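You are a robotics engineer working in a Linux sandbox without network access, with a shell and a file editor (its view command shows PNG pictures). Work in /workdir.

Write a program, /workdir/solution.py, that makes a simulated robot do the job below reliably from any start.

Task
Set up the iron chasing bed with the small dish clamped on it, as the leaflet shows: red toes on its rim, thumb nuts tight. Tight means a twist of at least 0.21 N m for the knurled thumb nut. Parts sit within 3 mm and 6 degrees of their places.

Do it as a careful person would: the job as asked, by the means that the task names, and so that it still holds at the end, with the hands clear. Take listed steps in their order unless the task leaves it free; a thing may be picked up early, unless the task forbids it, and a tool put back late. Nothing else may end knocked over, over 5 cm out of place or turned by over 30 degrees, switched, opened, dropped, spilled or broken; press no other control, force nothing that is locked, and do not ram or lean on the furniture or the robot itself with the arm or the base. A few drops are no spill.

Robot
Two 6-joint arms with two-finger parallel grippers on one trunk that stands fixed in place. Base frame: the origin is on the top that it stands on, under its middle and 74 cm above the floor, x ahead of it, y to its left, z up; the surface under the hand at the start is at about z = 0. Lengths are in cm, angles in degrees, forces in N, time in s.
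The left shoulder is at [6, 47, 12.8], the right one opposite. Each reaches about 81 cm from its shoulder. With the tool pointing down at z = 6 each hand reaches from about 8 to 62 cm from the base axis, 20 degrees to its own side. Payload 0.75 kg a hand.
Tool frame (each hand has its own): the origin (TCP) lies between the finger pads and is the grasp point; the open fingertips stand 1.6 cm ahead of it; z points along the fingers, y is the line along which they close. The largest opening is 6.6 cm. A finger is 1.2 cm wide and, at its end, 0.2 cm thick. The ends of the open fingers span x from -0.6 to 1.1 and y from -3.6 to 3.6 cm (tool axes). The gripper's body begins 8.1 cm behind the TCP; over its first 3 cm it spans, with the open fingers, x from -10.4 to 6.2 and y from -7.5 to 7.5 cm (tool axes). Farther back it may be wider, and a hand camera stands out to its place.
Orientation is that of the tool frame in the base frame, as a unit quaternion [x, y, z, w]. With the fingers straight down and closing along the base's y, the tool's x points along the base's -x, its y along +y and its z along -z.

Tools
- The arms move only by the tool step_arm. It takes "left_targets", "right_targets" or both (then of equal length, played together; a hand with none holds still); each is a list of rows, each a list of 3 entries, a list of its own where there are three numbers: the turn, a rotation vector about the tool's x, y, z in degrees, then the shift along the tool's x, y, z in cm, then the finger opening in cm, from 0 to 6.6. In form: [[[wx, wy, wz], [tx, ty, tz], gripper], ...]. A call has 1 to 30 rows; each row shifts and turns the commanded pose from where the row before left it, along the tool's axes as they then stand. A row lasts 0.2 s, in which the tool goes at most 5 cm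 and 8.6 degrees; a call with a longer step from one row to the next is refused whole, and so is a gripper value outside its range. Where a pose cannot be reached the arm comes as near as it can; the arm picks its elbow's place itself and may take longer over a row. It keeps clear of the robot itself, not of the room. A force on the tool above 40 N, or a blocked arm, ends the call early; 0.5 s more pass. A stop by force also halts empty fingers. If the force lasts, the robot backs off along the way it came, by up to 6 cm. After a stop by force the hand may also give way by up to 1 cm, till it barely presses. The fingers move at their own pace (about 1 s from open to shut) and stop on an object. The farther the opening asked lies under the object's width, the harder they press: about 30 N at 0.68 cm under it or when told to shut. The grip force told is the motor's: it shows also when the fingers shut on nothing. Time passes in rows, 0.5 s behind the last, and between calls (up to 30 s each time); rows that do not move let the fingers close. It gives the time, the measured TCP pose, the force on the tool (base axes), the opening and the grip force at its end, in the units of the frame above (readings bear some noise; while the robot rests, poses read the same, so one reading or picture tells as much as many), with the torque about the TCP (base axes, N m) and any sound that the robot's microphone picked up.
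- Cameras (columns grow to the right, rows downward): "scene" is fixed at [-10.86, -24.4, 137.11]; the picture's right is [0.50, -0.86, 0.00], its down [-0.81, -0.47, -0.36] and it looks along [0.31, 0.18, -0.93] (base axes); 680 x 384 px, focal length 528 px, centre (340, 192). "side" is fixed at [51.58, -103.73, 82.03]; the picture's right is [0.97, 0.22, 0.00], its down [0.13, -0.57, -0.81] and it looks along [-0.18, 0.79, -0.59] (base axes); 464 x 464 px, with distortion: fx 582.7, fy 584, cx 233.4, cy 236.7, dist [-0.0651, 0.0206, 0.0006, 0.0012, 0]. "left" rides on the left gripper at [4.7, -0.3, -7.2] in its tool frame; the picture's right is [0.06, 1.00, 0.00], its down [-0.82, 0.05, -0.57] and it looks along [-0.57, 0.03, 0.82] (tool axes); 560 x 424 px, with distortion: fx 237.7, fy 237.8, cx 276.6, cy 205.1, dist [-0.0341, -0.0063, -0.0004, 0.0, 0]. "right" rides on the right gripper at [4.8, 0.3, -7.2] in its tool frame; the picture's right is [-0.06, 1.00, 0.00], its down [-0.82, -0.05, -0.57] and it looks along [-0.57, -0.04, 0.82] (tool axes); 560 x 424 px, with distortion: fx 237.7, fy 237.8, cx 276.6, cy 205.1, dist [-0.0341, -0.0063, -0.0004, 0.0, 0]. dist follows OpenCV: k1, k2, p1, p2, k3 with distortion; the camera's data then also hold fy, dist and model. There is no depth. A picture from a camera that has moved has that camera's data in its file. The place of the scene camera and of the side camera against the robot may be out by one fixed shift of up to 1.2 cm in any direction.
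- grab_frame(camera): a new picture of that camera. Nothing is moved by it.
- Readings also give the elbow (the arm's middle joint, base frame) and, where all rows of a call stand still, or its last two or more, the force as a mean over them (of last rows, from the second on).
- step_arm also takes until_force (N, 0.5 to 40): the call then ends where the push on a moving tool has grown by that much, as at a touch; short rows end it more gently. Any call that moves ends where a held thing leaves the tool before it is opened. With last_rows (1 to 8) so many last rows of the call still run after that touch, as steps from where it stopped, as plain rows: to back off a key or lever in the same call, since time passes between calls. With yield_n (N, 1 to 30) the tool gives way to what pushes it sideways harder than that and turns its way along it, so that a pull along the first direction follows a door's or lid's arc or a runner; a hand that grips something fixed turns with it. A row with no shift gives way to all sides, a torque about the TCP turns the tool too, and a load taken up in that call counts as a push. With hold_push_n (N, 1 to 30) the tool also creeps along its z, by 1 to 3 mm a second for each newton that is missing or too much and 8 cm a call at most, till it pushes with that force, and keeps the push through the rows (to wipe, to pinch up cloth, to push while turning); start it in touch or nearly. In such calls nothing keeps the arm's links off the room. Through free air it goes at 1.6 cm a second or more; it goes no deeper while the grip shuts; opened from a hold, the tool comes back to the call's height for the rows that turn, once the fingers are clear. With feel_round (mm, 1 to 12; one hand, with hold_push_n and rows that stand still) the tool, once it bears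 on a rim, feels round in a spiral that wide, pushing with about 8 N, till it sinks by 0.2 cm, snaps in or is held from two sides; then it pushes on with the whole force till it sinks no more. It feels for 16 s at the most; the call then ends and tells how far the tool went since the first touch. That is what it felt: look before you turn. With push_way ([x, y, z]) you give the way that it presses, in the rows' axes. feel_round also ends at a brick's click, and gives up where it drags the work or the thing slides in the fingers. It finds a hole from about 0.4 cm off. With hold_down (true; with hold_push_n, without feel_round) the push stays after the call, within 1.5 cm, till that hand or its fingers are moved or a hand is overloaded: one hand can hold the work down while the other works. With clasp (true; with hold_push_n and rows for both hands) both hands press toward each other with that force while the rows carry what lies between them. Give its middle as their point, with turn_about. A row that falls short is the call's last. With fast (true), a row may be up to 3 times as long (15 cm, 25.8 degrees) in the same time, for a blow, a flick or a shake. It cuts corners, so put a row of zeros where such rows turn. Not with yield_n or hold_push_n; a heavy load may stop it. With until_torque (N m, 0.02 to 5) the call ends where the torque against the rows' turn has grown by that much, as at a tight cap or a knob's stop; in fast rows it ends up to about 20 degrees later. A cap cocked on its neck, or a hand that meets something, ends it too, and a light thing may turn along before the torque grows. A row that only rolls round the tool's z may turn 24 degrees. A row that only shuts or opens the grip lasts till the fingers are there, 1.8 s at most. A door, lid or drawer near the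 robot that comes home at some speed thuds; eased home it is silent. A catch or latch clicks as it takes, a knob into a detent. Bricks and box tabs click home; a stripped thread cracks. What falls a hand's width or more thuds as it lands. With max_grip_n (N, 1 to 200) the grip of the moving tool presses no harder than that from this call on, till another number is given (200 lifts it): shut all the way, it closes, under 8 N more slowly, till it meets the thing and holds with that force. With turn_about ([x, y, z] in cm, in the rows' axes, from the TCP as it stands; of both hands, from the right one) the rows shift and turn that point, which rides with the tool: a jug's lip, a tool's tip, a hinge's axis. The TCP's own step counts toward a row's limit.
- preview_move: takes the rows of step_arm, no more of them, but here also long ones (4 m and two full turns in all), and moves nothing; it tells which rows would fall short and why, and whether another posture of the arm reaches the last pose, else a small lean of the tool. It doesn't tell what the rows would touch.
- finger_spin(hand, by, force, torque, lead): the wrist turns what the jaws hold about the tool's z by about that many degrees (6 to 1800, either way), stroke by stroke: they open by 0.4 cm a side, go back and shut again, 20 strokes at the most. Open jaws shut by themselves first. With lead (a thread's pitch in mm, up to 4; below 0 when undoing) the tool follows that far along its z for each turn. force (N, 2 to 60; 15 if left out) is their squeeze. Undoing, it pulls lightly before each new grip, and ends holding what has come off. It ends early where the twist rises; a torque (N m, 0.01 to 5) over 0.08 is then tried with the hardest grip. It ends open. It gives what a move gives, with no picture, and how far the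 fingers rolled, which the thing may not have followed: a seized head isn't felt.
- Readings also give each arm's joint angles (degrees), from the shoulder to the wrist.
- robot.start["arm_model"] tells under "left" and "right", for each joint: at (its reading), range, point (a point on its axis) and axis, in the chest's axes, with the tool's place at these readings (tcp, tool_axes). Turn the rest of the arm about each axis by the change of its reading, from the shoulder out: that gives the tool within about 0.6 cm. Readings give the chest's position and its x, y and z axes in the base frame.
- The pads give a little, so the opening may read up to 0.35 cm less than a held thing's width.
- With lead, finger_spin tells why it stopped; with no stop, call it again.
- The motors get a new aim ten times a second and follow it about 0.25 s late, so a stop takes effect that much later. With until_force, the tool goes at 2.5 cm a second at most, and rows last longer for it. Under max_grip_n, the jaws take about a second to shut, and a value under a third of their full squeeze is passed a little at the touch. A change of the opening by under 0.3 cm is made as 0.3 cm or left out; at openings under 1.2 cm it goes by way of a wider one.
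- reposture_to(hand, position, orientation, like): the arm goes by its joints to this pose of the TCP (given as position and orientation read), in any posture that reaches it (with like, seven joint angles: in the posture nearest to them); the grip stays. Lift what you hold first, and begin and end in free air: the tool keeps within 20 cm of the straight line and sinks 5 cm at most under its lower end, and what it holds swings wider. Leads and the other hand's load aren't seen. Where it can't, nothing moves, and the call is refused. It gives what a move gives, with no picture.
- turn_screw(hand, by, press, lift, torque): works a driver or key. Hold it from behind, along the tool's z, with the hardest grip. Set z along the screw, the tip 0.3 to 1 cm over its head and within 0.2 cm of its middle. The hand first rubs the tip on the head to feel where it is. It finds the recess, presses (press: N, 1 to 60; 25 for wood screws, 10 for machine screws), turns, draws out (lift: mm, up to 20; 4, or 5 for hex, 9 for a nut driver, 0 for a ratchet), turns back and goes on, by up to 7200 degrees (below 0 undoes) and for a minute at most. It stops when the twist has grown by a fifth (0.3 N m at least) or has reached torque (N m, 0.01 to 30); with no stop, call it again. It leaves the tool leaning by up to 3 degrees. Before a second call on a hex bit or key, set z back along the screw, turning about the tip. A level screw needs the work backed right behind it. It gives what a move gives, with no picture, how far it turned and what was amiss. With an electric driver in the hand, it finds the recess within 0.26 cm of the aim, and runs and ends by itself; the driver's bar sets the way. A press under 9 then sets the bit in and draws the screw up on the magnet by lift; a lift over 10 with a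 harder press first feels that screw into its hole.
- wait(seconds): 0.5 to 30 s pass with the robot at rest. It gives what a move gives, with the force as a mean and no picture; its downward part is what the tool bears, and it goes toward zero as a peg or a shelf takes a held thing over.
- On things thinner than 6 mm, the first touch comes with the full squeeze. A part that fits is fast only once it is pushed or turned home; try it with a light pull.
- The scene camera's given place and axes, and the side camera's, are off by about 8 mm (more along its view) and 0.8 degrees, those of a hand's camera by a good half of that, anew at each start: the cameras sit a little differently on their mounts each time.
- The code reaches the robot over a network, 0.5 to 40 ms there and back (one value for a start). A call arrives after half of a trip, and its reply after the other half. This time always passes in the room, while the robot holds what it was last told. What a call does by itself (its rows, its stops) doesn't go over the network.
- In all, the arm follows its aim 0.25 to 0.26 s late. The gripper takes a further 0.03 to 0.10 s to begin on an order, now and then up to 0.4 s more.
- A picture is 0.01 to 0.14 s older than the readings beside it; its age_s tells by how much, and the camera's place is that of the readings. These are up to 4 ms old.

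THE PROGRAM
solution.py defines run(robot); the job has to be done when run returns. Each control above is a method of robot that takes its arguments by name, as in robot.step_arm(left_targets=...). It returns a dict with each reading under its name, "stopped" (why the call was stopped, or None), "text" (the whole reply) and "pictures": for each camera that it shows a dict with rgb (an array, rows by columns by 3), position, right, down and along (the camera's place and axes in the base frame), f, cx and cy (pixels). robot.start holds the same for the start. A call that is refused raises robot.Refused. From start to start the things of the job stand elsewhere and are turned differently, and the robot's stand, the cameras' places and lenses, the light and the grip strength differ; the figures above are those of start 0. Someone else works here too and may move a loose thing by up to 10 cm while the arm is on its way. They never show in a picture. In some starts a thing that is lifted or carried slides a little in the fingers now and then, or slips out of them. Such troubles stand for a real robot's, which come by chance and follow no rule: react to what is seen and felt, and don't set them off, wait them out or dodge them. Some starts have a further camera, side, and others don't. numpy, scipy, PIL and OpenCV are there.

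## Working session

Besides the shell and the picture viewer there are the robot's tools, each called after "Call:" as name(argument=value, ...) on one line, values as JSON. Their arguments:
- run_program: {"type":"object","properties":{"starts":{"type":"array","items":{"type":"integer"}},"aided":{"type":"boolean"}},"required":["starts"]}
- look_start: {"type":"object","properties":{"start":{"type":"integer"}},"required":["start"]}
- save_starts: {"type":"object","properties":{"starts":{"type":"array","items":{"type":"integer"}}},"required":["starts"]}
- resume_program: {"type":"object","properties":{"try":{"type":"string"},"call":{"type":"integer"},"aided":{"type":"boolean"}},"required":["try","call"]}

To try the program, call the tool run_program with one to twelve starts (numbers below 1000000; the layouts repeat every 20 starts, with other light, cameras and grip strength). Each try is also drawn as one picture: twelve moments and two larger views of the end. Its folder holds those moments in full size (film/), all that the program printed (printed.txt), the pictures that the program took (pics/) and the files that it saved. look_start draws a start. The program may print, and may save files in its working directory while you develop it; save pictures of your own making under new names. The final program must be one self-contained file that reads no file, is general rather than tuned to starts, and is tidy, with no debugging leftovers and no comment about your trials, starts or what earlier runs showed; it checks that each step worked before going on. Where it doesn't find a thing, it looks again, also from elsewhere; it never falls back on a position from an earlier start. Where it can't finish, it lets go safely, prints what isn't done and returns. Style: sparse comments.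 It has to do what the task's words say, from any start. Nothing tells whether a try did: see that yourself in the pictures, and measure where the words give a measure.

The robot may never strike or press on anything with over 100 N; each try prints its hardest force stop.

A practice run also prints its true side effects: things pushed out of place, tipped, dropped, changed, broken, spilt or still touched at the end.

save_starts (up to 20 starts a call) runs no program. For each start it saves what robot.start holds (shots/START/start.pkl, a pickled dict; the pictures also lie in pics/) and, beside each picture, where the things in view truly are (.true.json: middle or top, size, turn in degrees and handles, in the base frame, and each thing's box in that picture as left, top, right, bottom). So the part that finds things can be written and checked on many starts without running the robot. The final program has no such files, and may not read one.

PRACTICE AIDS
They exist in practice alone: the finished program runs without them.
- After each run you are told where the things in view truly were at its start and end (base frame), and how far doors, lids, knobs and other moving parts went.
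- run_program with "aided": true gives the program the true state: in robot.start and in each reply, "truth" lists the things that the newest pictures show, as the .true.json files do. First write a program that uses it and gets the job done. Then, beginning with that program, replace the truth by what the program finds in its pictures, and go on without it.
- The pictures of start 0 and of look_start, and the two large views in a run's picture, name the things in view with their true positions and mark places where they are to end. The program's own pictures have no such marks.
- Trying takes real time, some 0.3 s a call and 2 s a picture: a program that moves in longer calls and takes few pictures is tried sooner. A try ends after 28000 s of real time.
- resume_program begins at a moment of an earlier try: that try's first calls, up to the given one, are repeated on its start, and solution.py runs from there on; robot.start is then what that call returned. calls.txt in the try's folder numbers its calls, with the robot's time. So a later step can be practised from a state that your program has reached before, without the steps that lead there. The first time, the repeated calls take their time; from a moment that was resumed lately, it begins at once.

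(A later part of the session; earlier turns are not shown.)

Call:
run_program(starts=[201,202,204], aided=true)

```text
start 201: the program ran to its end; ended at 1394 s after 682 calls; force stops 0; side effects: none; picture: runs/011_start201/film.png
truly, at the start (base frame, cm): iron chasing bed middle [31.0, 2.5, 4.7], turned -90.0 degrees; round steel stake middle [27.3, -34.1, 1.8], turned -51.0 degrees; wooden backing ring middle [42.6, -18.4, 1.8], turned 83.0 degrees; small scribed dish middle [41.2, 33.4, 2.0], turned 83.0 degrees; clamp pillar middle [10.9, 17.3, 1.8], turned -95.0 degrees; red-toed clamp finger middle [28.5, -15.5, 1.5], turned -180.0 degrees; clamp pillar middle [25.6, 29.7, 2.8], turned -80.0 degrees; red-toed clamp finger middle [30.8, -23.1, 1.5], turned 58.0 degrees; clamp pillar middle [13.9, 30.6, 1.8], turned 78.0 degrees; red-toed clamp finger middle [38.1, -34.5, 1.5], turned 115.0 degrees; knurled thumb nut middle [12.0, -32.3, 0.9], turned 59.0 degrees; knurled thumb nut middle [13.7, -5.9, 0.9], turned -29.0 degrees; knurled thumb nut middle [13.4, -17.7, 0.9], turned 40.0 degrees; beige felt board middle [31.0, 2.5, 0.5], turned -90.0 degrees; leaflet middle [58.5, 2.5, 13.3], turned -90.0 degrees
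truly, at the end (base frame, cm): iron chasing bed middle [31.1, 2.5, 4.7], turned -90.0 degrees; round steel stake middle [31.1, 2.5, 3.6], turned -23.0 degrees; wooden backing ring middle [31.2, 2.5, 3.6], turned 106.0 degrees; small scribed dish middle [31.1, 2.5, 5.4], turned 48.0 degrees; clamp pillar middle [26.8, 9.9, 4.6], turned -83.0 degrees; red-toed clamp finger middle [40.1, 2.5, 6.9], turned 0.0 degrees; clamp pillar middle [39.5, 2.6, 4.6], turned -49.0 degrees; red-toed clamp finger middle [26.6, 10.3, 6.9], turned 120.0 degrees; clamp pillar middle [26.9, -4.9, 4.6], turned 175.0 degrees; red-toed clamp finger middle [26.6, -5.2, 6.9], turned -120.0 degrees; knurled thumb nut middle [26.9, -4.8, 8.2], turned 21.0 degrees; knurled thumb nut middle [39.5, 2.5, 8.2], turned 37.0 degrees; knurled thumb nut middle [26.9, 9.8, 8.2], turned -13.0 degrees
1/1
  525 refit sh 0.57 d [ 0.02 -0.02  0.01]
  526 slide miss [-0.   -0.17 -0.27] z 10.83
  527 slide miss [-0.25 -0.13 -0.3 ] z 10.81
  528 slide miss [-0.02 -0.12  0.25] z 11.36
  529 slide miss [-0.02 -0.05  0.41] z 11.52
  530 slide miss [0.07 0.14 0.23] z 11.33
  531 slide miss [-0.04 -0.09 -0.28] z 10.82
  532 slide miss [-0.03 -0.03  0.29] z 11.40
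  533 slide miss [-0.08  0.14 -0.23] z 10.88
  534 slide miss [ 0.03  0.11 -0.52] z 10.59
  535 slide miss [-0.04  0.11  0.39] z 10.29
  538 refit sh 0.61 d [0.03 0.02 0.  ]
  538 misplacement 1 off [0.04 0.05 0.  ] turn 0.9 sh 0.74 seat-T[ 0.   -0.03 -0.  ] tilt 0/0
  541 refit sh 0.71 d [ 0.01 -0.04 -0.05]
   # 579 stopped in row 7 (left hand): the torque grew by the amount asked; the commanded pose is now the measured one
  579 roll stopped at q6 -76
  587 twist True [-0.2, 0.06, 0.38] q6 -69
  590 refit sh 0.51 d [ 0.05 -0.01 -0.05]
  590 misplacement 1 off [-0.01  0.    0.17] turn 0.8 sh 0.64 seat-T[ 0.   -0.03 -0.05] tilt 0/0
== 11 call 590 cpu 50
  595 lie_of thumb nut [ 12.4  -32.59   0.88] sh 0.83 T[-0.05  0.08 -0.02] tilt 2/0
  595 choose thumb nut right cost 9.4 final False open 4.4 tilt 15->15 from [ 12.4  -32.59   0.88] to [ 22.5  -21.     1.85] q [ 58.  25. 103.   0.  69.   2.]
  597 refit sh 0.78 d [ 0.04 -0.   -0.04]
  604 pick held 2.67 F 32.8
  606 in_hand sh 0.66 d [-0.13 -0.01  0.09] [ 0.  -7.7 -0. ] op 2.67 T[-0.01  0.21 -0.07] tilt 8/1
  615 lie_of thumb nut [ 22.27 -21.2    1.93] sh 0.73 T[0.03 0.05 0.03] tilt 1/0
  615 choose thumb nut right cost 0.0 final True open 4.4 tilt 0->0 from [ 22.27 -21.2    1.93] to [27.2  -5.11  8.8 ] q [63. 36. 68.  1. 77.  6.]
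  617 refit sh 0.63 d [ 0.06  0.04 -0.12]
  622 pick held 2.49 F 33.4
  624 in_hand sh 0.59 d [ 0.02  0.01 -0.05] [-0.1  0.7  0. ] op 2.49 T[-0.03  0.07 -0.03] tilt 1/1
  624 refit sh 0.65 d [ 0.05 -0.06 -0.  ]
  625 slide miss [ 0.05  0.02 -0.05] z 10.99
  626 slide miss [-0.04  0.06  0.38] z 10.22
  629 refit sh 0.59 d [ 0.06 -0.04  0.03]
  629 misplacement 1 off [ 0.04  0.02 -0.02] turn 0.4 sh 0.66 seat-T[-0.    0.13 -0.  ] tilt 0/0
  631 refit sh 0.69 d [ 0.08 -0.04 -0.  ]
   # 668 stopped in row 4 (right hand): the torque grew by the amount asked; the commanded pose is now the measured one
  668 roll stopped at q6 -117
  677 twist True [-0.01, -0.13, 0.39] q6 -110
  680 refit sh 0.63 d [ 0.05  0.01 -0.04]
  680 misplacement 1 off [-0.02 -0.    0.1 ] turn 0.8 sh 0.76 seat-T[-0.1   0.03 -0.05] tilt 0/0
== end call 682 cpu 57

start 202: the program ran to its end; ended at 1248 s after 587 calls; force stops 0; side effects: none; picture: runs/011_start202/film.png
truly, at the start (base frame, cm): iron chasing bed middle [31.0, 2.5, 4.7], turned -90.0 degrees; round steel stake middle [42.6, -36.5, 1.5], turned 67.0 degrees; wooden backing ring middle [39.5, -18.0, 1.8], turned -90.0 degrees; small scribed dish middle [27.3, 32.2, 2.0], turned -100.0 degrees; clamp pillar middle [14.4, 11.7, 1.8], turned 155.0 degrees; red-toed clamp finger middle [27.4, -20.0, 1.5], turned 163.0 degrees; clamp pillar middle [12.5, -1.6, 0.9], turned 94.0 degrees; red-toed clamp finger middle [46.9, -29.4, 0.9], turned -90.0 degrees; clamp pillar middle [14.6, 25.9, 1.8], turned 95.0 degrees; red-toed clamp finger middle [32.5, -29.0, 1.5], turned 88.0 degrees; knurled thumb nut middle [19.7, -22.6, 1.9], turned 105.0 degrees; knurled thumb nut middle [18.1, -36.9, 1.3], turned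 179.0 degrees; knurled thumb nut middle [12.8, -15.5, 0.9], turned 62.0 degrees; beige felt board middle [31.0, 2.5, 0.5], turned -90.0 degrees; leaflet middle [57.9, 4.0, 13.3], turned -90.0 degrees
truly, at the end (base frame, cm): iron chasing bed middle [31.0, 2.5, 4.7], turned -90.0 degrees; round steel stake middle [31.1, 2.4, 3.6], turned -143.0 degrees; wooden backing ring middle [31.0, 2.5, 3.6], turned -64.0 degrees; small scribed dish middle [31.1, 2.6, 5.4], turned -147.0 degrees; clamp pillar middle [39.5, 2.5, 4.6], turned -126.0 degrees; red-toed clamp finger middle [40.1, 2.5, 6.9], turned 0.0 degrees; clamp pillar middle [26.8, 9.8, 4.6], turned 168.0 degrees; red-toed clamp finger middle [26.6, -5.3, 6.9], turned -120.0 degrees; clamp pillar middle [26.8, -4.8, 4.6], turned 52.0 degrees; red-toed clamp finger middle [26.6, 10.3, 6.9], turned 120.0 degrees; knurled thumb nut middle [39.5, 2.5, 8.2], turned 88.0 degrees; knurled thumb nut middle [18.1, -36.9, 1.3], turned 179.0 degrees; knurled thumb nut middle [26.8, 9.8, 8.2], turned 34.0 degrees
. 152.]
   # 556 ["right hand out of reach, approached as far as the arm can: row 13 (row 13: the arm would meet the robot's body; short by 0.2 cm and 5.0 degrees)"]
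the right arm was stopped: out of reach
  561 lie_of thumb nut [ 18.41 -36.94   1.41] sh 0.39 T[-0.15  0.07  0.11] tilt 90/90
  561 choose thumb nut right cost 26.4 final False open 3.5 tilt 47->53 from [ 18.41 -36.94   1.41] to [ 31.5  -30.     1.85] q [ 53.  42.  91. -28.  94. 152.]
   # 562 ["right hand out of reach, approached as far as the arm can: row 18 (row 18: the arm would meet the robot's body; short by 0.4 cm and 0.0 degrees)"]
the right arm was stopped: out of reach
  567 lie_of thumb nut [ 18.39 -36.96   1.39] sh 0.55 T[-0.16  0.05  0.09] tilt 89/90
  567 choose thumb nut right cost 26.3 final False open 3.5 tilt 46->53 from [ 18.39 -36.96   1.39] to [ 31.5  -30.     1.85] q [ 53.  42.  91. -28.  94. 152.]
   # 568 ["right hand out of reach, approached as far as the arm can: row 13 (row 13: the arm would meet the robot's body; short by 0.1 cm and 4.0 degrees)"]
the right arm was stopped: out of reach
  573 lie_of thumb nut [ 18.4  -36.95   1.39] sh 0.40 T[-0.15  0.06  0.09] tilt 91/90
  573 choose thumb nut right cost 26.6 final False open 3.5 tilt 47->53 from [ 18.4  -36.95   1.39] to [ 31.5  -30.     1.85] q [ 53.  42.  91. -28.  94. 152.]
   # 574 ["right hand out of reach, approached as far as the arm can: row 18 (row 18: the arm would meet the robot's body; short by 0.3 cm and 0.0 degrees)"]
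the right arm was stopped: out of reach
  579 lie_of thumb nut [ 18.38 -36.93   1.35] sh 0.54 T[-0.18  0.08  0.05] tilt 89/90
  579 choose thumb nut right cost 26.7 final False open 3.5 tilt 46->53 from [ 18.38 -36.93   1.35] to [ 28.5  -25.5    1.85] q [ 60.  45.  85. -23.  98. 156.]
   # 580 ["right hand out of reach, approached as far as the arm can: row 13 (row 13: the arm would meet the robot's body; short by 0.1 cm and 3.0 degrees)"]
the right arm was stopped: out of reach
  585 lie_of thumb nut [ 18.38 -36.95   1.4 ] sh 0.41 T[-0.17  0.06  0.1 ] tilt 90/90
  585 choose thumb nut right cost 26.4 final False open 3.5 tilt 47->53 from [ 18.38 -36.95   1.4 ] to [ 31.5  -30.     1.85] q [ 53.  42.  91. -28.  94. 152.]
   # 586 ["right hand out of reach, approached as far as the arm can: row 18 (row 18: the arm would meet the robot's body; short by 0.6 cm and 0.0 degrees)"]
the right arm was stopped: out of reach
NOT FINISHED a thumb nut could not be put in place
== end call 587 cpu 74

start 204: the program ran to its end; ended at 1392 s after 647 calls; force stops 0; side effects: none; picture: runs/011_start204/film.png
truly, at the start (base frame, cm): iron chasing bed middle [36.0, 7.5, 4.7], turned -88.0 degrees; round steel stake middle [34.8, -9.0, 1.8], turned 82.0 degrees; wooden backing ring middle [45.1, -12.8, 1.8], turned -88.0 degrees; small scribed dish middle [41.7, 37.5, 2.0], turned -72.0 degrees; clamp pillar middle [19.5, 4.3, 1.8], turned 140.0 degrees; red-toed clamp finger middle [35.1, -25.0, 1.5], turned 11.0 degrees; clamp pillar middle [20.1, 41.8, 2.8], turned -63.0 degrees; red-toed clamp finger middle [46.0, -22.3, 1.5], turned -162.0 degrees; clamp pillar middle [21.0, 23.5, 2.8], turned 132.0 degrees; red-toed clamp finger middle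 [39.2, -29.3, 1.5], turned 17.0 degrees; knurled thumb nut middle [27.1, -30.7, 1.9], turned -8.0 degrees; knurled thumb nut middle [26.0, -12.3, 1.9], turned -73.0 degrees; knurled thumb nut middle [17.1, -20.7, 0.9], turned -108.0 degrees; beige felt board middle [36.0, 7.5, 0.5], turned -88.0 degrees; leaflet middle [64.7, 3.8, 13.3], turned -90.0 degrees
truly, at the end (base frame, cm): iron chasing bed middle [35.9, 7.5, 4.7], turned -88.0 degrees; wooden backing ring middle [35.9, 7.5, 3.6], turned -123.0 degrees; small scribed dish middle [35.9, 7.5, 5.4], turned -91.0 degrees; clamp pillar middle [44.4, 7.8, 4.6], turned -171.0 degrees; red-toed clamp finger middle [31.2, 15.2, 6.9], turned 122.0 degrees; clamp pillar middle [32.0, 0.1, 4.6], turned 82.0 degrees; red-toed clamp finger middle [44.9, 7.8, 6.9], turned 2.0 degrees; clamp pillar middle [31.5, 14.6, 4.6], turned 161.0 degrees; red-toed clamp finger middle [31.6, -0.4, 6.9], turned -119.0 degrees; knurled thumb nut middle [31.9, 0.1, 8.2], turned -15.0 degrees; knurled thumb nut middle [44.4, 7.8, 8.2], turned -58.0 degrees; knurled thumb nut middle [31.5, 14.7, 8.2], turned 125.0 degrees; beige felt board middle [35.9, 7.5, 0.5], turned -88.0 degrees
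33.5
  492 in_hand sh 0.76 d [-0.1   0.01  0.12] [-0.2  0.4 -0.2] op 2.52 T[-0.08 -0.04 -0.05] tilt 4/4
  501 lie_of thumb nut [16.79 13.34  0.83] sh 0.72 T[ 0.03 -0.01 -0.07] tilt 0/0
  501 choose thumb nut left cost 0.0 final True open 4.4 tilt 0->0 from [16.79 13.34  0.83] to [31.6  14.78  8.8 ] q [-51.  25.  85.  -1.  70.  -6.]
  503 refit sh 0.59 d [ 0.   -0.07 -0.01]
  510 pick held 2.69 F 33.1
  512 in_hand sh 0.78 d [-0.11  0.   -0.  ] [-0.  -0.2  0. ] op 2.69 T[-0.03 -0.1   0.  ] tilt 0/1
  512 refit sh 0.64 d [-0.13 -0.03 -0.01]
  513 slide miss [-0.45  0.29 -0.34] z 10.68
  514 slide miss [ 0.01  0.19 -0.27] z 10.75
  515 slide miss [-0.03  0.13  0.01] z 11.03
  519 slide miss [ 0.03  0.19 -0.07] z 10.95
  522 slide miss [0.02 0.02 0.33] z 10.15
  525 refit sh 0.56 d [-0.03  0.06 -0.01]
  525 misplacement 1 off [ 0.03 -0.02 -0.02] turn 0.7 sh 0.74 seat-T[ 0.05 -0.08 -0.  ] tilt 0/0
  527 refit sh 0.69 d [-0.04  0.01 -0.  ]
   # 566 stopped in row 4 (left hand): the torque grew by the amount asked; the commanded pose is now the measured one
  566 roll stopped at q6 -110
  573 twist True [0.1, 0.0, 0.36] q6 -104
  576 refit sh 0.64 d [-0.03  0.03 -0.04]
  576 misplacement 1 off [0.02 0.02 0.16] turn 0.9 sh 0.66 seat-T[ 0.05 -0.08 -0.05] tilt 0/0
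== 11 call 576 cpu 78
  581 lie_of thumb nut [ 27.43 -30.54   1.8 ] sh 0.45 T[ 0.26  0.01 -0.1 ] tilt 7/0
  581 choose thumb nut right cost 0.2 final True open 4.4 tilt 5->3 from [ 27.43 -30.54   1.8 ] to [32.12  0.24  8.8 ] q [59. 48. 48.  5. 82. -5.]
  583 refit sh 0.43 d [-0.03 -0.05  0.07]
  587 pick held 2.65 F 32.9
  589 in_hand sh 0.73 d [-0.47  0.02  0.06] [-0.3 -8.1  0. ] op 2.52 T[ 0.04  0.15 -0.09] tilt 8/7
  589 refit sh 0.67 d [-0.09  0.03  0.01]
  590 slide miss [ 0.01 -0.05  0.09] z 11.83
  591 slide miss [ 0.04 -0.05 -0.2 ] z 10.95
  592 slide miss [ 0.03  0.01 -0.59] z 10.56
  593 slide miss [ 0.08  0.08 -0.1 ] z 11.05
  596 slide miss [-0.03  0.06  0.28] z 10.23
  599 refit sh 0.49 d [-0.06  0.04  0.  ]
  599 misplacement 1 off [ 0.04  0.   -0.05] turn 1.1 sh 0.66 seat-T[ 0.16 -0.02 -0.  ] tilt 0/0
  601 refit sh 0.66 d [-0.05  0.04  0.02]
   # 636 stopped in row 26 (right hand): the torque grew by the amount asked; the commanded pose is now the measured on
  636 roll stopped at q6 135
  643 twist True [0.03, -0.09, 0.35] q6 142
  646 refit sh 0.60 d [-0.    0.08  0.  ]
  646 misplacement 1 off [ 0.05 -0.05  0.04] turn 2.6 sh 0.55 seat-T[ 0.16 -0.02 -0.05] tilt 0/0
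== end call 647 cpu 80
```

```bash
cd /workdir; cat /tmp/dry.txt; grep -v "slide miss" runs/011_start202/printed.txt | cut -c1-190 | head -175
```

```text
layout 0 [36.   2.5  2.8] 12
  pillar [17.4 -3.4  0.9] t90: | left 28.0 38->53 to [16.5  6.   1.8] | left 0.4 10->10 q3 39
  clamp finger [ 33.3 -21.3   1.5] t0: | right 6.5 30->30 q3 30
  clamp finger [ 47.6 -29.9   1.5] t0: | right 6.6 30->30 q3 30
  thumb nut [ 25.6 -19.1   1.9] t0: | right 8.6 0->0 to [16.5 -4.5  0.8] | left 0.2 6->6 q3 25
  thumb nut [ 26.4 -24.4   1.9] t0: | right 8.7 0->0 to [16.5 -4.5  0.8] | left 0.0 0->0 q3 73
  t 24
layout 1 [31.   2.5  2.8] 12
  thumb nut [ 12.  -32.3   0.9] t0: | right 9.4 15->15 to [ 19.5 -19.5   1.9] | right 0.0 0->0 q3 68
  t 14
layout 2 [31.   2.5  2.8] 12
  pillar [12.5 -1.6  0.9] t90: | left 25.4 38->53 to [12.  16.5  1.8] | left 0.0 0->0 q3 85
  clamp finger [ 46.9 -29.4   0.9] t34: | right 5.9 19->15 q3 73
  thumb nut [ 18.1 -36.9   1.3] t90: | right 18.9 38->53 to [ 28.5 -25.5   1.9] | right 0.0 0->0 q3 68
  t 14
layout 3 [36.4  7.5  2.8] 12
  pillar [19.2 14.4  0.9] t90: | left 19.5 45->45 to [18.  15.   1.8] | left 0.0 0->0 q3 39
  pillar [18.5 26.7  0.9] t90: | left 20.3 38->53 to [13.5  6.   1.8] | right 0.0 0->0 q3 46
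  clamp finger [ 34.4 -17.3   1.5] t0: | right 9.4 0->0 to [15.   1.5  0.5] | left 1.3 0->0 q3 33
  clamp finger [ 33.8 -23.5   1.5] t0: | right 9.6 0->0 to [15.   1.5  0.5] | left 0.5 0->0 q3 88
  thumb nut [ 26.6 -29.7   1.9] t0: | right 8.9 0->0 to [18.  -4.5  0.8] | left 0.0 0->0 q3 84
  t 29
layout 4 [36.   7.5  2.8] 12
  clamp finger [ 46.  -22.3   1.5] t0: | right 9.7 0->0 to [16.5 -4.5  0.5] | left 1.3 0->0 q3 36
  clamp finger [ 35.1 -25.    1.5] t0: | right 9.5 0->0 to [16.5 -4.5  0.5] | left 1.9 6->6 q3 83
  thumb nut [ 17.1 -20.7   0.9] t180: | right 32.8 45->45 to [16.5  4.5  1.4] | left 19.8 53->38 to [16.5 10.5  0.8] | left 0.0 0->0 q3 85
  t 25
layout 5 [31.5  5.7  2.8] 12
  clamp finger [ 28.9 -12.3   1.5] t0: | left 5.9 15->15 q3 62
  clamp finger [ 28.3 -22.7   1.5] t0: | right 6.2 30->30 q3 26
  thumb nut [11.9  2.5  0.9] t180: | left 39.7 45->45 to [12.  15.   1.4] NO PLAN
  t 16
layout 6 [36.3 10.   2.8] 12
  ring [ 44.3 -10.7   1.8] t0: | right 5.4 15->15 q3 23
  clamp finger [ 35.1 -13.6   1.5] t0: | right 9.5 0->0 to [15.  -4.5  0.5] | left 1.3 0->0 q3 43
  clamp finger [ 41.9 -19.1   1.5] t0: | right 9.7 0->0 to [15.  -4.5  0.5] | left 0.5 0->0 q3 93
  thumb nut [ 27.4 -21.1   1.9] t0: | right 8.7 0->0 to [16.5 -4.5  0.8] | left 0.0 0->0 q3 89
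  t 26
layout 7 [31.   2.5  2.8] 12
  t 13
layout 8 [31.1  4.2  2.8] 12
  thumb nut [ 22.4 -15.2   1.9] t0: | right 8.7 6->6 to [12.  -6.   0.8] | left 0.0 0->0 q3 40
  thumb nut [ 24.5 -31.6   1.9] t0: | right 9.2 6->6 to [12.  -6.   0.8] | left 0.0 0->0 q3 85
  t 16
layout 9 [31.6 10.   2.8] 12
  clamp finger [ 28.4 -15.5   1.5] t0: | left 8.0 23->23 q3 73
  clamp finger [ 27.1 -20.    1.5] t0: | right 10.3 0->0 to [21.  -7.5  1.4] | left 1.7 0->0 q3 101
  thumb nut [ 10.5 -17.2   0.9] t0: | right 8.6 6->6 to [12.  -6.   0.8] | left 0.0 0->0 q3 54
  thumb nut [ 19.5 -30.8   1.9] t0: | right 9.2 6->6 to [19.5 -6.   1.9] | left 0.0 0->0 q3 95
  thumb nut [ 14.4 -35.3   0.9] t0: | right 10.6 23->23 to [ 22.5 -21.    1.9] | right 0.0 0->0 q3 39
  t 29
layout 10 [31.   2.5  2.8] 12
  t 11
layout 11 [36.6 11.5  2.8] 12
  ring [45.5 -8.8  1.8] t0: | right 7.7 23->23 q3 26
  pillar [18.6 26.4  0.9] t90: | left 20.2 38->53 to [12.   6.   1.8] | right 0.1 3->3 q3 32
  clamp finger [ 40.7 -19.1   1.5] t0: | right 9.7 0->0 to [15.  -4.5  0.5] | left 0.5 0->0 q3 95
  t 22
layout 12 [35.3 12.4  2.8] 12
  ring [46.  -9.4  1.8] t0: | right 7.8 23->23 q3 27
  clamp finger [ 47.1 -20.4   1.5] t0: | right 9.9 0->0 to [15.   3.   0.5] | left 1.4 0->0 q3 54
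  clamp finger [ 35.1 -24.4   1.5] t0: | right 9.6 0->0 to [15.   3.   0.5] | left 1.7 0->0 q3 100
  thumb nut [ 16.5 -21.    0.9] t0: | right 8.5 0->0 to [13.5 -6.   0.8] | left 0.0 0->0 q3 95
  thumb nut [ 27.8 -29.8   0.9] t180: | right 31.7 45->45 to [24.  -4.5  2.4] | right 17.9 45->45 to [24.  -4.5  1.9] | left 0.0 0->0 q3 62
  t 27
layout 13 [29.  12.3  2.8] 12
  clamp finger [ 30.5 -28.6   1.1] t19: | right 6.5 10->15 q3 32
  thumb nut [ 13.2 -18.4   0.9] t0: | right 8.8 0->0 to [19.5 -4.5  1.9] | left 0.0 0->0 q3 95
  t 20
layout 14 [31.6  2.4  2.8] 12
  t 11
layout 15 [31.7  3.1  2.8] 12
  t 13
layout 16 [36.   7.5  2.8] 12
  clamp finger [ 37.1 -11.4   1.5] t0: | right 9.4 0->0 to [15.  -4.5  0.5] | left 1.3 0->0 q3 35
  clamp finger [ 36.1 -25.8   1.5] t0: | right 9.7 0->0 to [15.  -4.5  0.5] | left 0.5 0->0 q3 89
  clamp finger [ 40.3 -31.8   0.5] t0: | right 5.0 0->0 q3 47
  thumb nut [19.3  4.8  1.3] t90: NO PLAN
  thumb nut [ 25.9 -21.2   1.9] t0: | right 8.6 0->0 to [16.5 -4.5  0.8] | left 0.0 0->0 q3 85
  t 23
layout 17 [37.6  8.5  2.8] 12
  ring [ 44.5 -13.    1.8] t0: | right 5.2 15->15 q3 24
  clamp finger [ 32.6 -11.3   1.5] t0: | right 8.5 23->23 q3 25
  clamp finger [ 36.8 -23.2   1.5] t0: | right 10.3 0->0 to [12.   7.5  0.5] | left 1.4 3->3 q3 82
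  t 21
layout 18 [35.1  7.5  2.8] 12
  clamp finger [ 32.9 -22.4   1.5] t0: | right 9.8 0->0 to [13.5  6.   0.5] | left 0.9 0->0 q3 64
  clamp finger [ 33.6 -30.5   1.5] t0: | right 6.5 15->15 q3 36
  clamp finger [ 49.4 -31.    1.3] t19: | right 5.8 15->6 q3 45
  t 22
layout 19 [31.   2.5  2.8] 12
  thumb nut [ 16.7 -33.4   1.9] t0: | right 9.4 15->15 to [ 22.5 -21.    1.9] | right 0.0 0->0 q3 68
  t 16
  24 fit_mount 0.90
  24 calibrate left 0.54 [ 0.23 -0.49 -0.42 -1.45 -3.37  2.95] [32.12  2.44  2.8 ]
  44 fit_mount 0.92
  44 calibrate right 0.58 [-0.02  0.34  0.17 -0.97 -0.81  1.32] [32.12  2.44  2.8 ]
  75 lie_of clamp finger [ 27.93 -20.21   1.4 ] sh 0.79 T[-0.09 -0.01 -0.1 ] tilt 3/0
  75 take_stock missing [] cpu 15
== 0 call 75 cpu 15
  79 lie_of stake [ 42.96 -36.86   1.38] sh 0.49 T[-0.1  -0.01 -0.12] tilt 22/22
  79 choose stake right cost 1.9 final True open 6.0 tilt 12->10 from [ 42.96 -36.86   1.38] to [31.83  2.26  3.6 ] q [63. 49. 57.  0. 65.  2.]
  81 refit sh 0.58 d [ 0.   -0.02 -0.04]
  87 pick held 4.3 F 32.2
  90 in_hand sh 0.44 d [-0.12 -0.02  0.12] [ 0.1 -0.9 -0. ] op 4.3 T[0.07 0.17 0.05] tilt 2/1
  90 refit sh 0.57 d [-0.04  0.04  0.02]
  99 refit sh 0.58 d [-0.02  0.02 -0.01]
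  99 misplacement 1 off [0.04 0.07 0.03] turn 0.6 sh 0.68 seat-T[-0.  -0.1  0. ] tilt 0/0
== 1 call 99 cpu 17
  103 lie_of ring [ 40.08 -18.31   1.83] sh 0.67 T[-0.05  0.01  0.03] tilt 1/0
  103 choose ring right cost 1.4 final True open 3.8 tilt 0->0 from [ 40.08 -18.31   1.83] to [31.83  2.26  4.5 ] q [59. 58. 38.  1. 85. -2.]
  105 refit sh 0.03 d [ 0.01 -0.27  0.01]
the ring has moved
  114 take_stock missing [] cpu 20
  118 lie_of ring [ 40.63 -27.51   1.81] sh 0.65 T[-0.11  0.01  0.01] tilt 1/0
  118 choose ring right cost 1.4 final True open 3.8 tilt 0->0 from [ 40.63 -27.51   1.81] to [31.83  2.26  4.5 ] q [66. 59. 36.  1. 86.  5.]
  120 refit sh 0.66 d [-0.02  0.02 -0.07]
  124 pick held 2.14 F 32.7
  126 in_hand sh 0.51 d [ 0.08  0.05 -0.  ] [ 0.  -0.4  0.4] op 2.14 T[-0.02  0.01  0.06] tilt 1/1
  126 refit sh 0.58 d [-0.02  0.05 -0.01]
  136 refit sh 0.57 d [-0.05  0.03 -0.01]
  136 misplacement 1 off [ 0.04  0.1  -0.13] turn 1.3 sh 0.52 seat-T[-0.  -0.1  0. ] tilt 0/0
== 2 call 136 cpu 21
  141 lie_of pillar [15.32 11.61  1.98] sh 0.60 T[ 0.   -0.01  0.18] tilt 1/0
  141 choose pillar left cost 0.1 final True open 3.6 tilt 0->0 from [15.32 11.61  1.98] to [40.23  2.18  4.6 ] q [-53.  61.  33.   2.  90. -40.]
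  143 refit sh 0.59 d [-0.01 -0.03 -0.1 ]
  149 pick held 1.79 F 32.6
  151 in_hand sh 0.71 d [-0.07 -0.   -0.02] [0.3 0.8 0. ] op 1.79 T[ 0.13 -0.2   0.08] tilt 2/2
  151 refit sh 0.54 d [ 0.14 -0.11  0.07]
  168 refit sh 0.52 d [ 0.06 -0.08 -0.02]
  168 misplacement 1 off [ 0.11  0.01 -0.06] turn 1.0 sh 0.52 seat-T[-0.1  0.   0. ] tilt 0/0
== 3 call 168 cpu 24
  172 lie_of pillar [13.29 -1.64  1.02] sh 0.59 T[-0.    0.02  0.12] tilt 89/90
  172 choose pillar left cost 25.4 final False open 3.6 tilt 38->53 from [13.29 -1.64  1.02] to [13.5 13.5  1.8] q [-107.   27.  120.   67.   65.   37.]
  175 refit sh 0.62 d [-0.21 -0.02 -0.04]
  181 pick held 1.79 F 32.7
  184 in_hand sh 0.50 d [-0.1  -0.01  0.06] [ 0.3 -0.7  0.3] op 1.79 T[ 0.03  0.05 -0.07] tilt 1/178
  192 lie_of pillar [13.55 13.55  1.93] sh 0.68 tilt 1
  192 choose pillar left cost 0.0 final True open 3.6 tilt 0->0 from [13.55 13.55  1.93] to [27.7   9.58  4.6 ] q [-60.  33.  83.   2.  68.  -3.]
  194 refit sh 0.64 d [ 0.02 -0.   -0.05]
  199 pick held 1.91 F 32.7
  201 in_hand sh 0.68 d [-0.01 -0.01  0.  ] [ 0.2 -0.6 -0. ] op 1.91 T[-0.12  0.01  0.01] tilt 1/179
  201 refit sh 0.53 d [-0.02  0.03  0.03]
  212 refit sh 0.51 d [-0.05  0.05  0.02]
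  212 misplacement 1 off [ 0.03 -0.03 -0.02] turn 0.5 sh 0.47 seat-T[-0.   -0.13  0.  ] tilt 0/180
== 4 call 212 cpu 31
  216 lie_of pillar [15.72 25.83  1.97] sh 0.55 T[0.07 0.01 0.17] tilt 1/0
  216 choose pillar left cost 0.1 final True open 3.6 tilt 0->0 from [15.72 25.83  1.97] to [27.56 -4.97  4.6 ] q [-68.  61.  33.   2.  90.  35.]
  218 refit sh 0.68 d [ 0.02 -0.07 -0.08]
  224 pick held 1.79 F 33.3
  226 in_hand sh 0.65 d [-0.09  0.    0.23] [0.  1.2 0. ] op 1.79 T[-0.11 -0.2  -0.19] tilt 2/1
  226 refit sh 0.51 d [-0.05 -0.07  0.05]
  239 in_hand sh 0.63 d [ 0.01  0.   -0.01] [ 0.1 -0.5  0. ] op 1.79 T[-0.13 -0.14 -0.18] tilt 1/2
  239 refit sh 0.55 d [-0.08 -0.02 -0.  ]
  243 in_hand sh 0.66 d [-0. -0. -0.] [ 0.   0.2 -0. ] op 1.79 T[-0.17 -0.11 -0.14] tilt 1/2
  243 refit sh 0.52 d [-0.08 -0.04  0.01]
  249 refit sh 0.60 d [-0.08 -0.03  0.02]
  249 misplacement 1 off [-0.03 -0.06 -0.01] turn 0.9 sh 0.48 seat-T[0.   0.03 0.  ] tilt 0/0
== 5 call 249 cpu 34
  253 lie_of dish [28.5  31.94  2.  ] sh 0.61 T[ 0.09 -0.06  0.  ] tilt 1/0
  253 choose dish left cost 0.9 final True open 2.2 tilt 12->12 from [28.5  31.94  2.  ] to [31.83  2.26  5.4 ] q [-48.  45.  62. -11.  77.  -2.]
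  255 refit sh 0.63 d [ 0.11 -0.01 -0.08]
  261 pick held 0.44 F 32.7
  263 in_hand sh 0.46 d [-0.15  0.26  0.33] [-4.4  0.3 -0.4] op 0.41 T[-0.07 -0.15  0.05] tilt 6/5
  263 refit sh 0.40 d [0.   0.01 0.01]
  280 refit sh 0.53 d [-0.    0.    0.02]
  280 misplacement 3 off [0.03 0.05 0.03] turn 1.1 sh 0.52 seat-T[-0.1 -0.1  0. ] tilt 0/0
== 6 call 280 cpu 37
  286 lie_of clamp finger [ 27.93 -20.25   1.42] sh 0.71 T[-0.08 -0.05 -0.08] tilt 3/0
  286 choose clamp finger right cost 4.7 final True open 3.6 tilt 16->15 from [ 27.93 -20.25   1.42] to [40.78  2.18  6.85] q [  59.   63.   25.  -12.   85. -121.]
  288 refit sh 0.76 d [-0.    0.03 -0.1 ]
  293 pick held 1.91 F 33.0
  296 in_hand sh 0.62 d [-0.07 -0.01 -0.08] [ 0.1 -0.4  0.2] op 1.91 T[-0.13 -0.01 -0.07] tilt 1/3
  296 refit sh 0.61 d [ 0.09 -0.05 -0.05]
  310 refit sh 0.39 d [ 0.08 -0.05  0.05]
  310 misplacement 1 off [ 0.06  0.03 -0.08] turn 0.7 sh 0.77 seat-T[-0.15  0.   -0.05] tilt 0/0
== 7 call 310 cpu 39
  314 lie_of clamp finger [ 32.97 -29.26   1.36] sh 0.78 T[-0.06 -0.01 -0.14] tilt 1/0
  314 choose clamp finger right cost 6.4 final True open 3.6 tilt 23->23 from [ 32.97 -29.26   1.36] to [27.43 10.06  6.85] q [ 64.  59.  35.  20.  75. 119.]
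  316 refit sh 0.82 d [ 0.02  0.03 -0.08]
  322 pick held 1.91 F 32.9
  324 in_hand sh 0.72 d [-0.07 -0.   -0.07] [ 0.1 -0.3  0. ] op 1.91 T[ 0.03 -0.02 -0.02] tilt 1/1
  324 refit sh 0.44 d [-0.01  0.08  0.04]
  333 in_hand sh 0.78 d [ 0.01 -0.   -0.03] [ 0.1 -0.4  0.1] op 1.91 T[-0.01 -0.06 -0.04] tilt 1/0
  333 refit sh 0.57 d [-0.03  0.07  0.04]
  338 refit sh 0.51 d [0.   0.02 0.07]
  338 misplacement 1 off [ 0.03  0.04 -0.03] turn 0.3 sh 0.84 seat-T[ 0.02 -0.05 -0.05] tilt 0/0
== 8 call 338 cpu 43
  342 lie_of clamp finger [ 47.34 -29.81   0.83] sh 0.64 T[-0.08 -0.02 -0.07] tilt 36/34
  342 choose clamp finger right cost 6.5 final True open 6.6 tilt 21->15 from [ 47.34 -29.81   0.83] to [27.28 -5.44  6.85] q [ 70.  38.  71. -14.  75. 103.]
  344 refit sh 0.75 d [-0.01  0.01 -0.15]
  348 pick held 5.59 F 33.0
  350 in_hand sh 0.76 d [-0.05 -0.01  0.01] [ 0.2 -2.8  0.1] op 5.59 T[ 0.12 -0.13 -0.01] tilt 4/3
  350 refit sh 0.45 d [-0.02 -0.01 -0.02]
  355 in_hand sh 0.74 d [ 0.01 -0.   -0.01] [0.1 0.1 0.2] op 5.59 T[ 0.1  -0.12 -0.03] tilt 0/1
  355 refit sh 0.47 d [-0.01  0.01 -0.01]
  363 refit sh 0.54 d [-0.01 -0.01 -0.03]
  363 misplacement 1 off [ 0.11  0.01 -0.05] turn 1.3 sh 0.71 seat-T[ 0.02 -0.05 -0.05] tilt 0/0
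== 9 call 363 cpu 48
  367 lie_of thumb nut [ 20.24 -22.68   1.93] sh 0.68 T[-0.05  0.05  0.03] tilt 1/0
  367 choose thumb nut right cost 0.4 final True open 4.4 tilt 10->10 from [ 20.24 -22.68   1.93] to [40.23  2.18  8.8 ] q [55. 59. 29.  2. 83. -6.]
  369 refit sh 0.65 d [ 0.01  0.04 -0.09]
  374 pick held 2.69 F 33.1
  376 in_hand sh 0.74 d [-0.08 -0.01 -0.05] [ 0.1  0.1 -0. ] op 2.69 T[ 0.06  0.06 -0.04] tilt 1/0
  376 refit sh 0.47 d [ 0.04 -0.01 -0.01]
  389 refit sh 0.54 d [ 0.05 -0.02  0.  ]
  389 misplacement 1 off [ 0.05  0.03 -0.04] turn 0.8 sh 0.75 seat-T[-0.1  0.   0. ] tilt 0/0
  392 refit sh 0.66 d [ 0.11 -0.11  0.06]
   # 436 stopped in row 4 (left hand): the torque grew by the amount asked; the commanded pose is now the measured one
  436 roll stopped at q6 -125
  445 twist True [-0.28, -0.05, 0.39] q6 -118
  448 refit sh 0.47 d [ 0.16 -0.08  0.03]
  448 misplacement 1 off [ 0.02 -0.01  0.05] turn 1.0 sh 0.54 seat-T[-0.1   0.   -0.05] tilt 0/0
== 10 call 448 cpu 51
  453 lie_of thumb nut [ 13.42 -15.52   0.94] sh 0.67 T[-0.04  0.04  0.04] tilt 2/0
  453 choose thumb nut right cost 0.5 final True open 4.4 tilt 10->10 from [ 13.42 -15.52   0.94] to [27.7   9.58  8.8 ] q [69. 62. 24.  2. 86. -7.]
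  455 refit sh 0.70 d [-0.    0.03 -0.06]
  460 pick held 2.62 F 33.1
  462 in_hand sh 0.74 d [-0.11 -0.01  0.01] [ 0.1  0.1 -0. ] op 2.62 T[0.02 0.18 0.08] tilt 0/0
  462 refit sh 0.57 d [ 0.01 -0.01  0.02]
  475 refit sh 0.53 d [0.02 0.02 0.01]
  475 misplacement 1 off [0.02 0.04 0.02] turn 0.3 sh 0.70 seat-T[-0.   -0.03  0.  ] tilt 0/0
  478 refit sh 0.66 d [ 0.03 -0.05 -0.03]
   # 519 stopped in row 4 (left hand): the torque grew by the amount asked; the commanded pose is now the measured one
  519 roll stopped at q6 -124
  529 twist True [0.13, 0.02, 0.37] q6 -116
  532 refit sh 0.47 d [0.02 0.01 0.04]
  532 misplacement 1 off [0.04 0.02 0.06] turn 0.7 sh 0.59 seat-T[-0.   -0.03 -0.05] tilt 0/0
== 11 call 532 cpu 53
  537 lie_of thumb nut [ 18.41 -36.92   1.42] sh 0.40 T[-0.14  0.09  0.12] tilt 92/90
  537 choose thumb nut right cost 26.6 final False open 3.5 tilt 48->53 from [ 18.41 -36.92   1.42] to [ 31.5  -30.     1.85] q [ 53.  42.  91. -28.  94. 152.]
   # 538 ["right hand out of reach, approached as far as the arm can: row 20 (row 20: the arm would meet the robot's body; short by 1.4 cm and 0.0 degrees)"]
the right arm was stopped: out of reach
  543 lie_of thumb nut [ 18.38 -36.95   1.37] sh 0.54 T[-0.17  0.06  0.07] tilt 90/90
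  543 choose thumb nut right cost 26.6 final False open 3.5 tilt 46->53 from [ 18.38 -36.95   1.37] to [ 31.5  -30.     1.85] q [ 53.  42.  91. -28.  94. 152.]
   # 544 ["right hand out of reach, approached as far as the arm can: row 12 (row 12: the arm would meet the robot's body; short by 0.1 cm and 5.0 degrees)"]
the right arm was stopped: out of reach
  549 lie_of thumb nut [ 18.39 -36.92   1.38] sh 0.39 T[-0.16  0.09  0.08] tilt 92/90
  549 choose thumb nut right cost 26.9 final False open 3.5 tilt 48->53 from [ 18.39 -36.92   1.38] to [ 28.5  -25.5    1.85] q [ 60.  45.  85. -23.  98. 156.]
   # 550 ["right hand out of reach, approached as far as the arm can: row 18 (row 18: the arm would meet the robot's body; short by 1.0 cm and 0.0 degrees)"]
the right arm was stopped: out of reach
  555 lie_of thumb nut [ 18.37 -36.94   1.41] sh 0.50 T[-0.18  0.07  0.11] tilt 89/90
  555 choose thumb nut right cost 26.2 final False open 3.5 tilt 46->53 from [ 18.37 -36.94   1.41] to [ 31.5  -30.     1.85] q [ 53.  42.  91. -28.  94. 152.]
   # 556 ["right hand out of reach, approached as far as the arm can: row 13 (row 13: the arm would meet the robot's body; short by 0.2 cm and 5.0 degrees)"]
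the right arm was stopped: out of reach
  561 lie_of thumb nut [ 18.41 -36.94   1.41] sh 0.39 T[-0.15  0.07  0.11] tilt 90/90
  561 choose thumb nut right cost 26.4 final False open 3.5 tilt 47->53 from [ 18.41 -36.94   1.41] to [ 31.5  -30.     1.85] q [ 53.  42.  91. -28.  94. 152.]
   # 562 ["right hand out of reach, approached as far as the arm can: row 18 (row 18: the arm would meet the robot's body; short by 0.4 cm and 0.0 degrees)"]
the right arm was stopped: out of reach
  567 lie_of thumb nut [ 18.39 -36.96   1.39] sh 0.55 T[-0.16  0.05  0.09] tilt 89/90
  567 choose thumb nut right cost 26.3 final False open 3.5 tilt 46->53 from [ 18.39 -36.96   1.39] to [ 31.5  -30.     1.85] q [ 53.  42.  91. -28.  94. 152.]
   # 568 ["right hand out of reach, approached as far as the arm can: row 13 (row 13: the arm would meet the robot's body; short by 0.1 cm and 4.0 degrees)"]
the right arm was stopped: out of reach
  573 lie_of thumb nut [ 18.4  -36.95   1.39] sh 0.40 T[-0.15  0.06  0.09] tilt 91/90
  573 choose thumb nut right cost 26.6 final False open 3.5 tilt 47->53 from [ 18.4  -36.95   1.39] to [ 31.5  -30.     1.85] q [ 53.  42.  91. -28.  94. 152.]
   # 574 ["right hand out of reach, approached as far as the arm can: row 18 (row 18: the arm would meet the robot's body; short by 0.3 cm and 0.0 degrees)"]
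the right arm was stopped: out of reach
  579 lie_of thumb nut [ 18.38 -36.93   1.35] sh 0.54 T[-0.18  0.08  0.05] tilt 89/90
  579 choose thumb nut right cost 26.7 final False open 3.5 tilt 46->53 from [ 18.38 -36.93   1.35] to [ 28.5  -25.5    1.85] q [ 60.  45.  85. -23.  98. 156.]
   # 580 ["right hand out of reach, approached as far as the arm can: row 13 (row 13: the arm would meet the robot's body; short by 0.1 cm and 3.0 degrees)"]
the right arm was stopped: out of reach
  585 lie_of thumb nut [ 18.38 -36.95   1.4 ] sh 0.41 T[-0.17  0.06  0.1 ] tilt 90/90
  585 choose thumb nut right cost 26.4 final False open 3.5 tilt 47->53 from [ 18.38 -36.95   1.4 ] to [ 31.5  -30.     1.85] q [ 53.  42.  91. -28.  94. 152.]
   # 586 ["right hand out of reach, approached as far as the arm can: row 18 (row 18: the arm would meet the robot's body; short by 0.6 cm and 0.0 degrees)"]
the right arm was stopped: out of reach
NOT FINISHED a thumb nut could not be put in place
== end call 587 cpu 74
```

View /workdir/runs/011_start202/film.png

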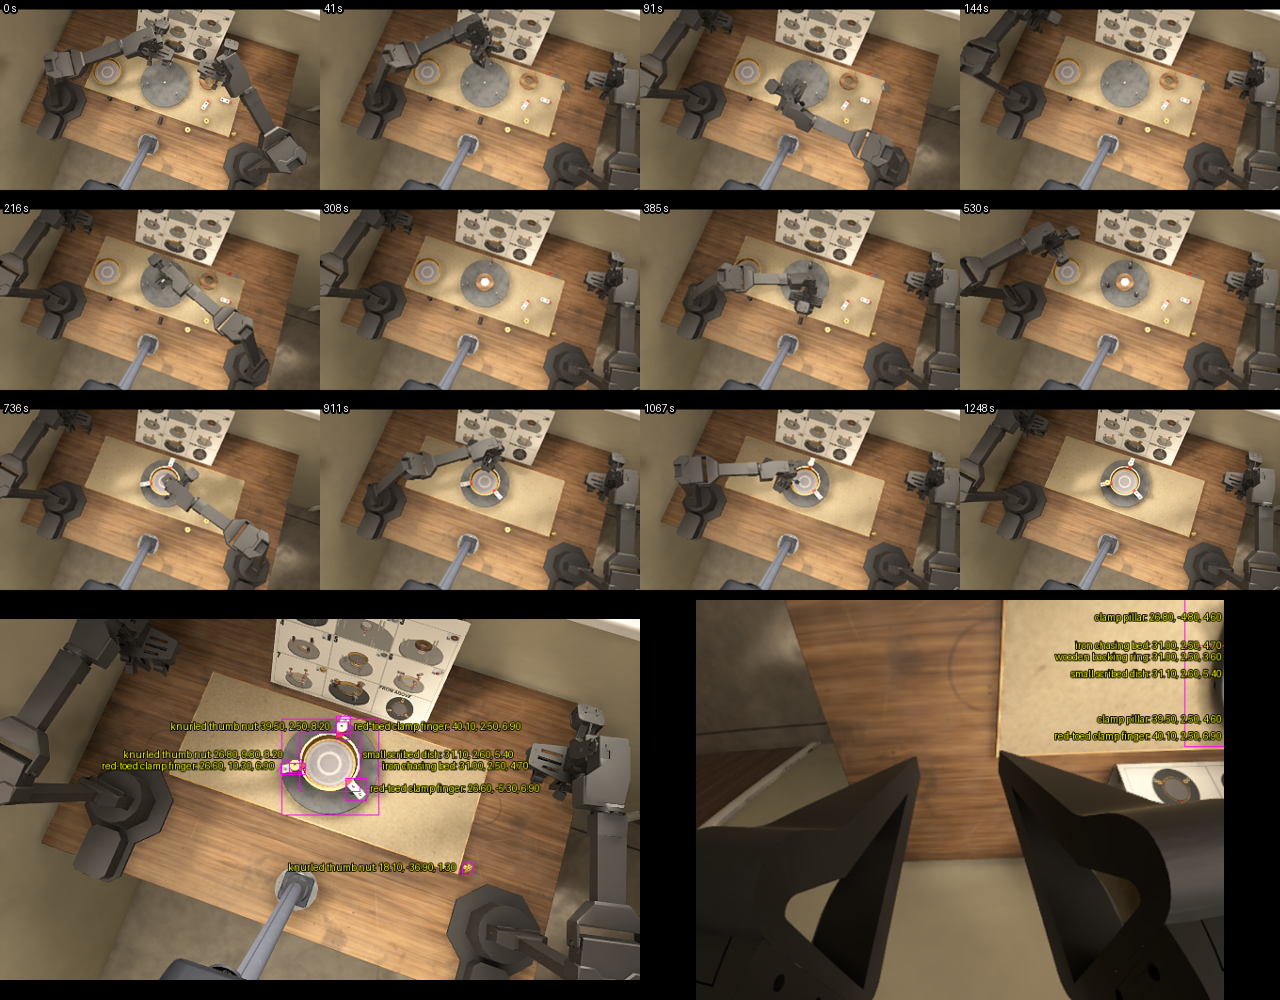

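```bash
cd /workdir; ls dev dev/src runs; wc -l dev/src/*.py dev/core.py; cat dev/mk.sh dev/build.sh
```

```text
dev:
build.sh
core.py
dbg.py
dryplan.py
hook.py
hook2.py
lib0.py
lib1.py
mk.sh
mont.py
old
recal.py
run2.py
run3.py
run4.py
run5.py
showlog.py
simdry.py
src
vis0.py

dev/src:
a_geo.py
b_shapes.py
c_view.py
d_arm.py
e_calib.py
f_parts.py
g_room.py
h_find.py
i_plan.py
j_scout.py
k_job.py

runs:
002_start0
003_start16
003_start4
004_start0
005_start2
005_start4
006_start0
006_start4
007_start0
007_start4
008_start0
008_start1
009_start1
010_start102
010_start103
010_start105
010_start107
010_start109
010_start110
010_start112
010_start113
010_start116
010_start117
011_start201
011_start202
011_start204
    99 dev/src/a_geo.py
   116 dev/src/b_shapes.py
   151 dev/src/c_view.py
   162 dev/src/d_arm.py
    85 dev/src/e_calib.py
    98 dev/src/f_parts.py
   160 dev/src/g_room.py
    96 dev/src/h_find.py
    73 dev/src/i_plan.py
   176 dev/src/j_scout.py
   283 dev/src/k_job.py
  1499 dev/core.py
  2998 total
#!/bin/bash
# builds dev/core.py from the pieces
cd /workdir/dev; cat src/[a-y]_*.py > core.py
#!/bin/bash
# dev build: build.sh [folder state]
cd /workdir; dev/mk.sh; cat dev/core.py dev/hook2.py > solution.py
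if [ -n "$1" ]; then echo "RESUME=('$1','$2')" >> solution.py; else echo "RESUME=None" >> solution.py; fi
python3 -c "import solution"
```

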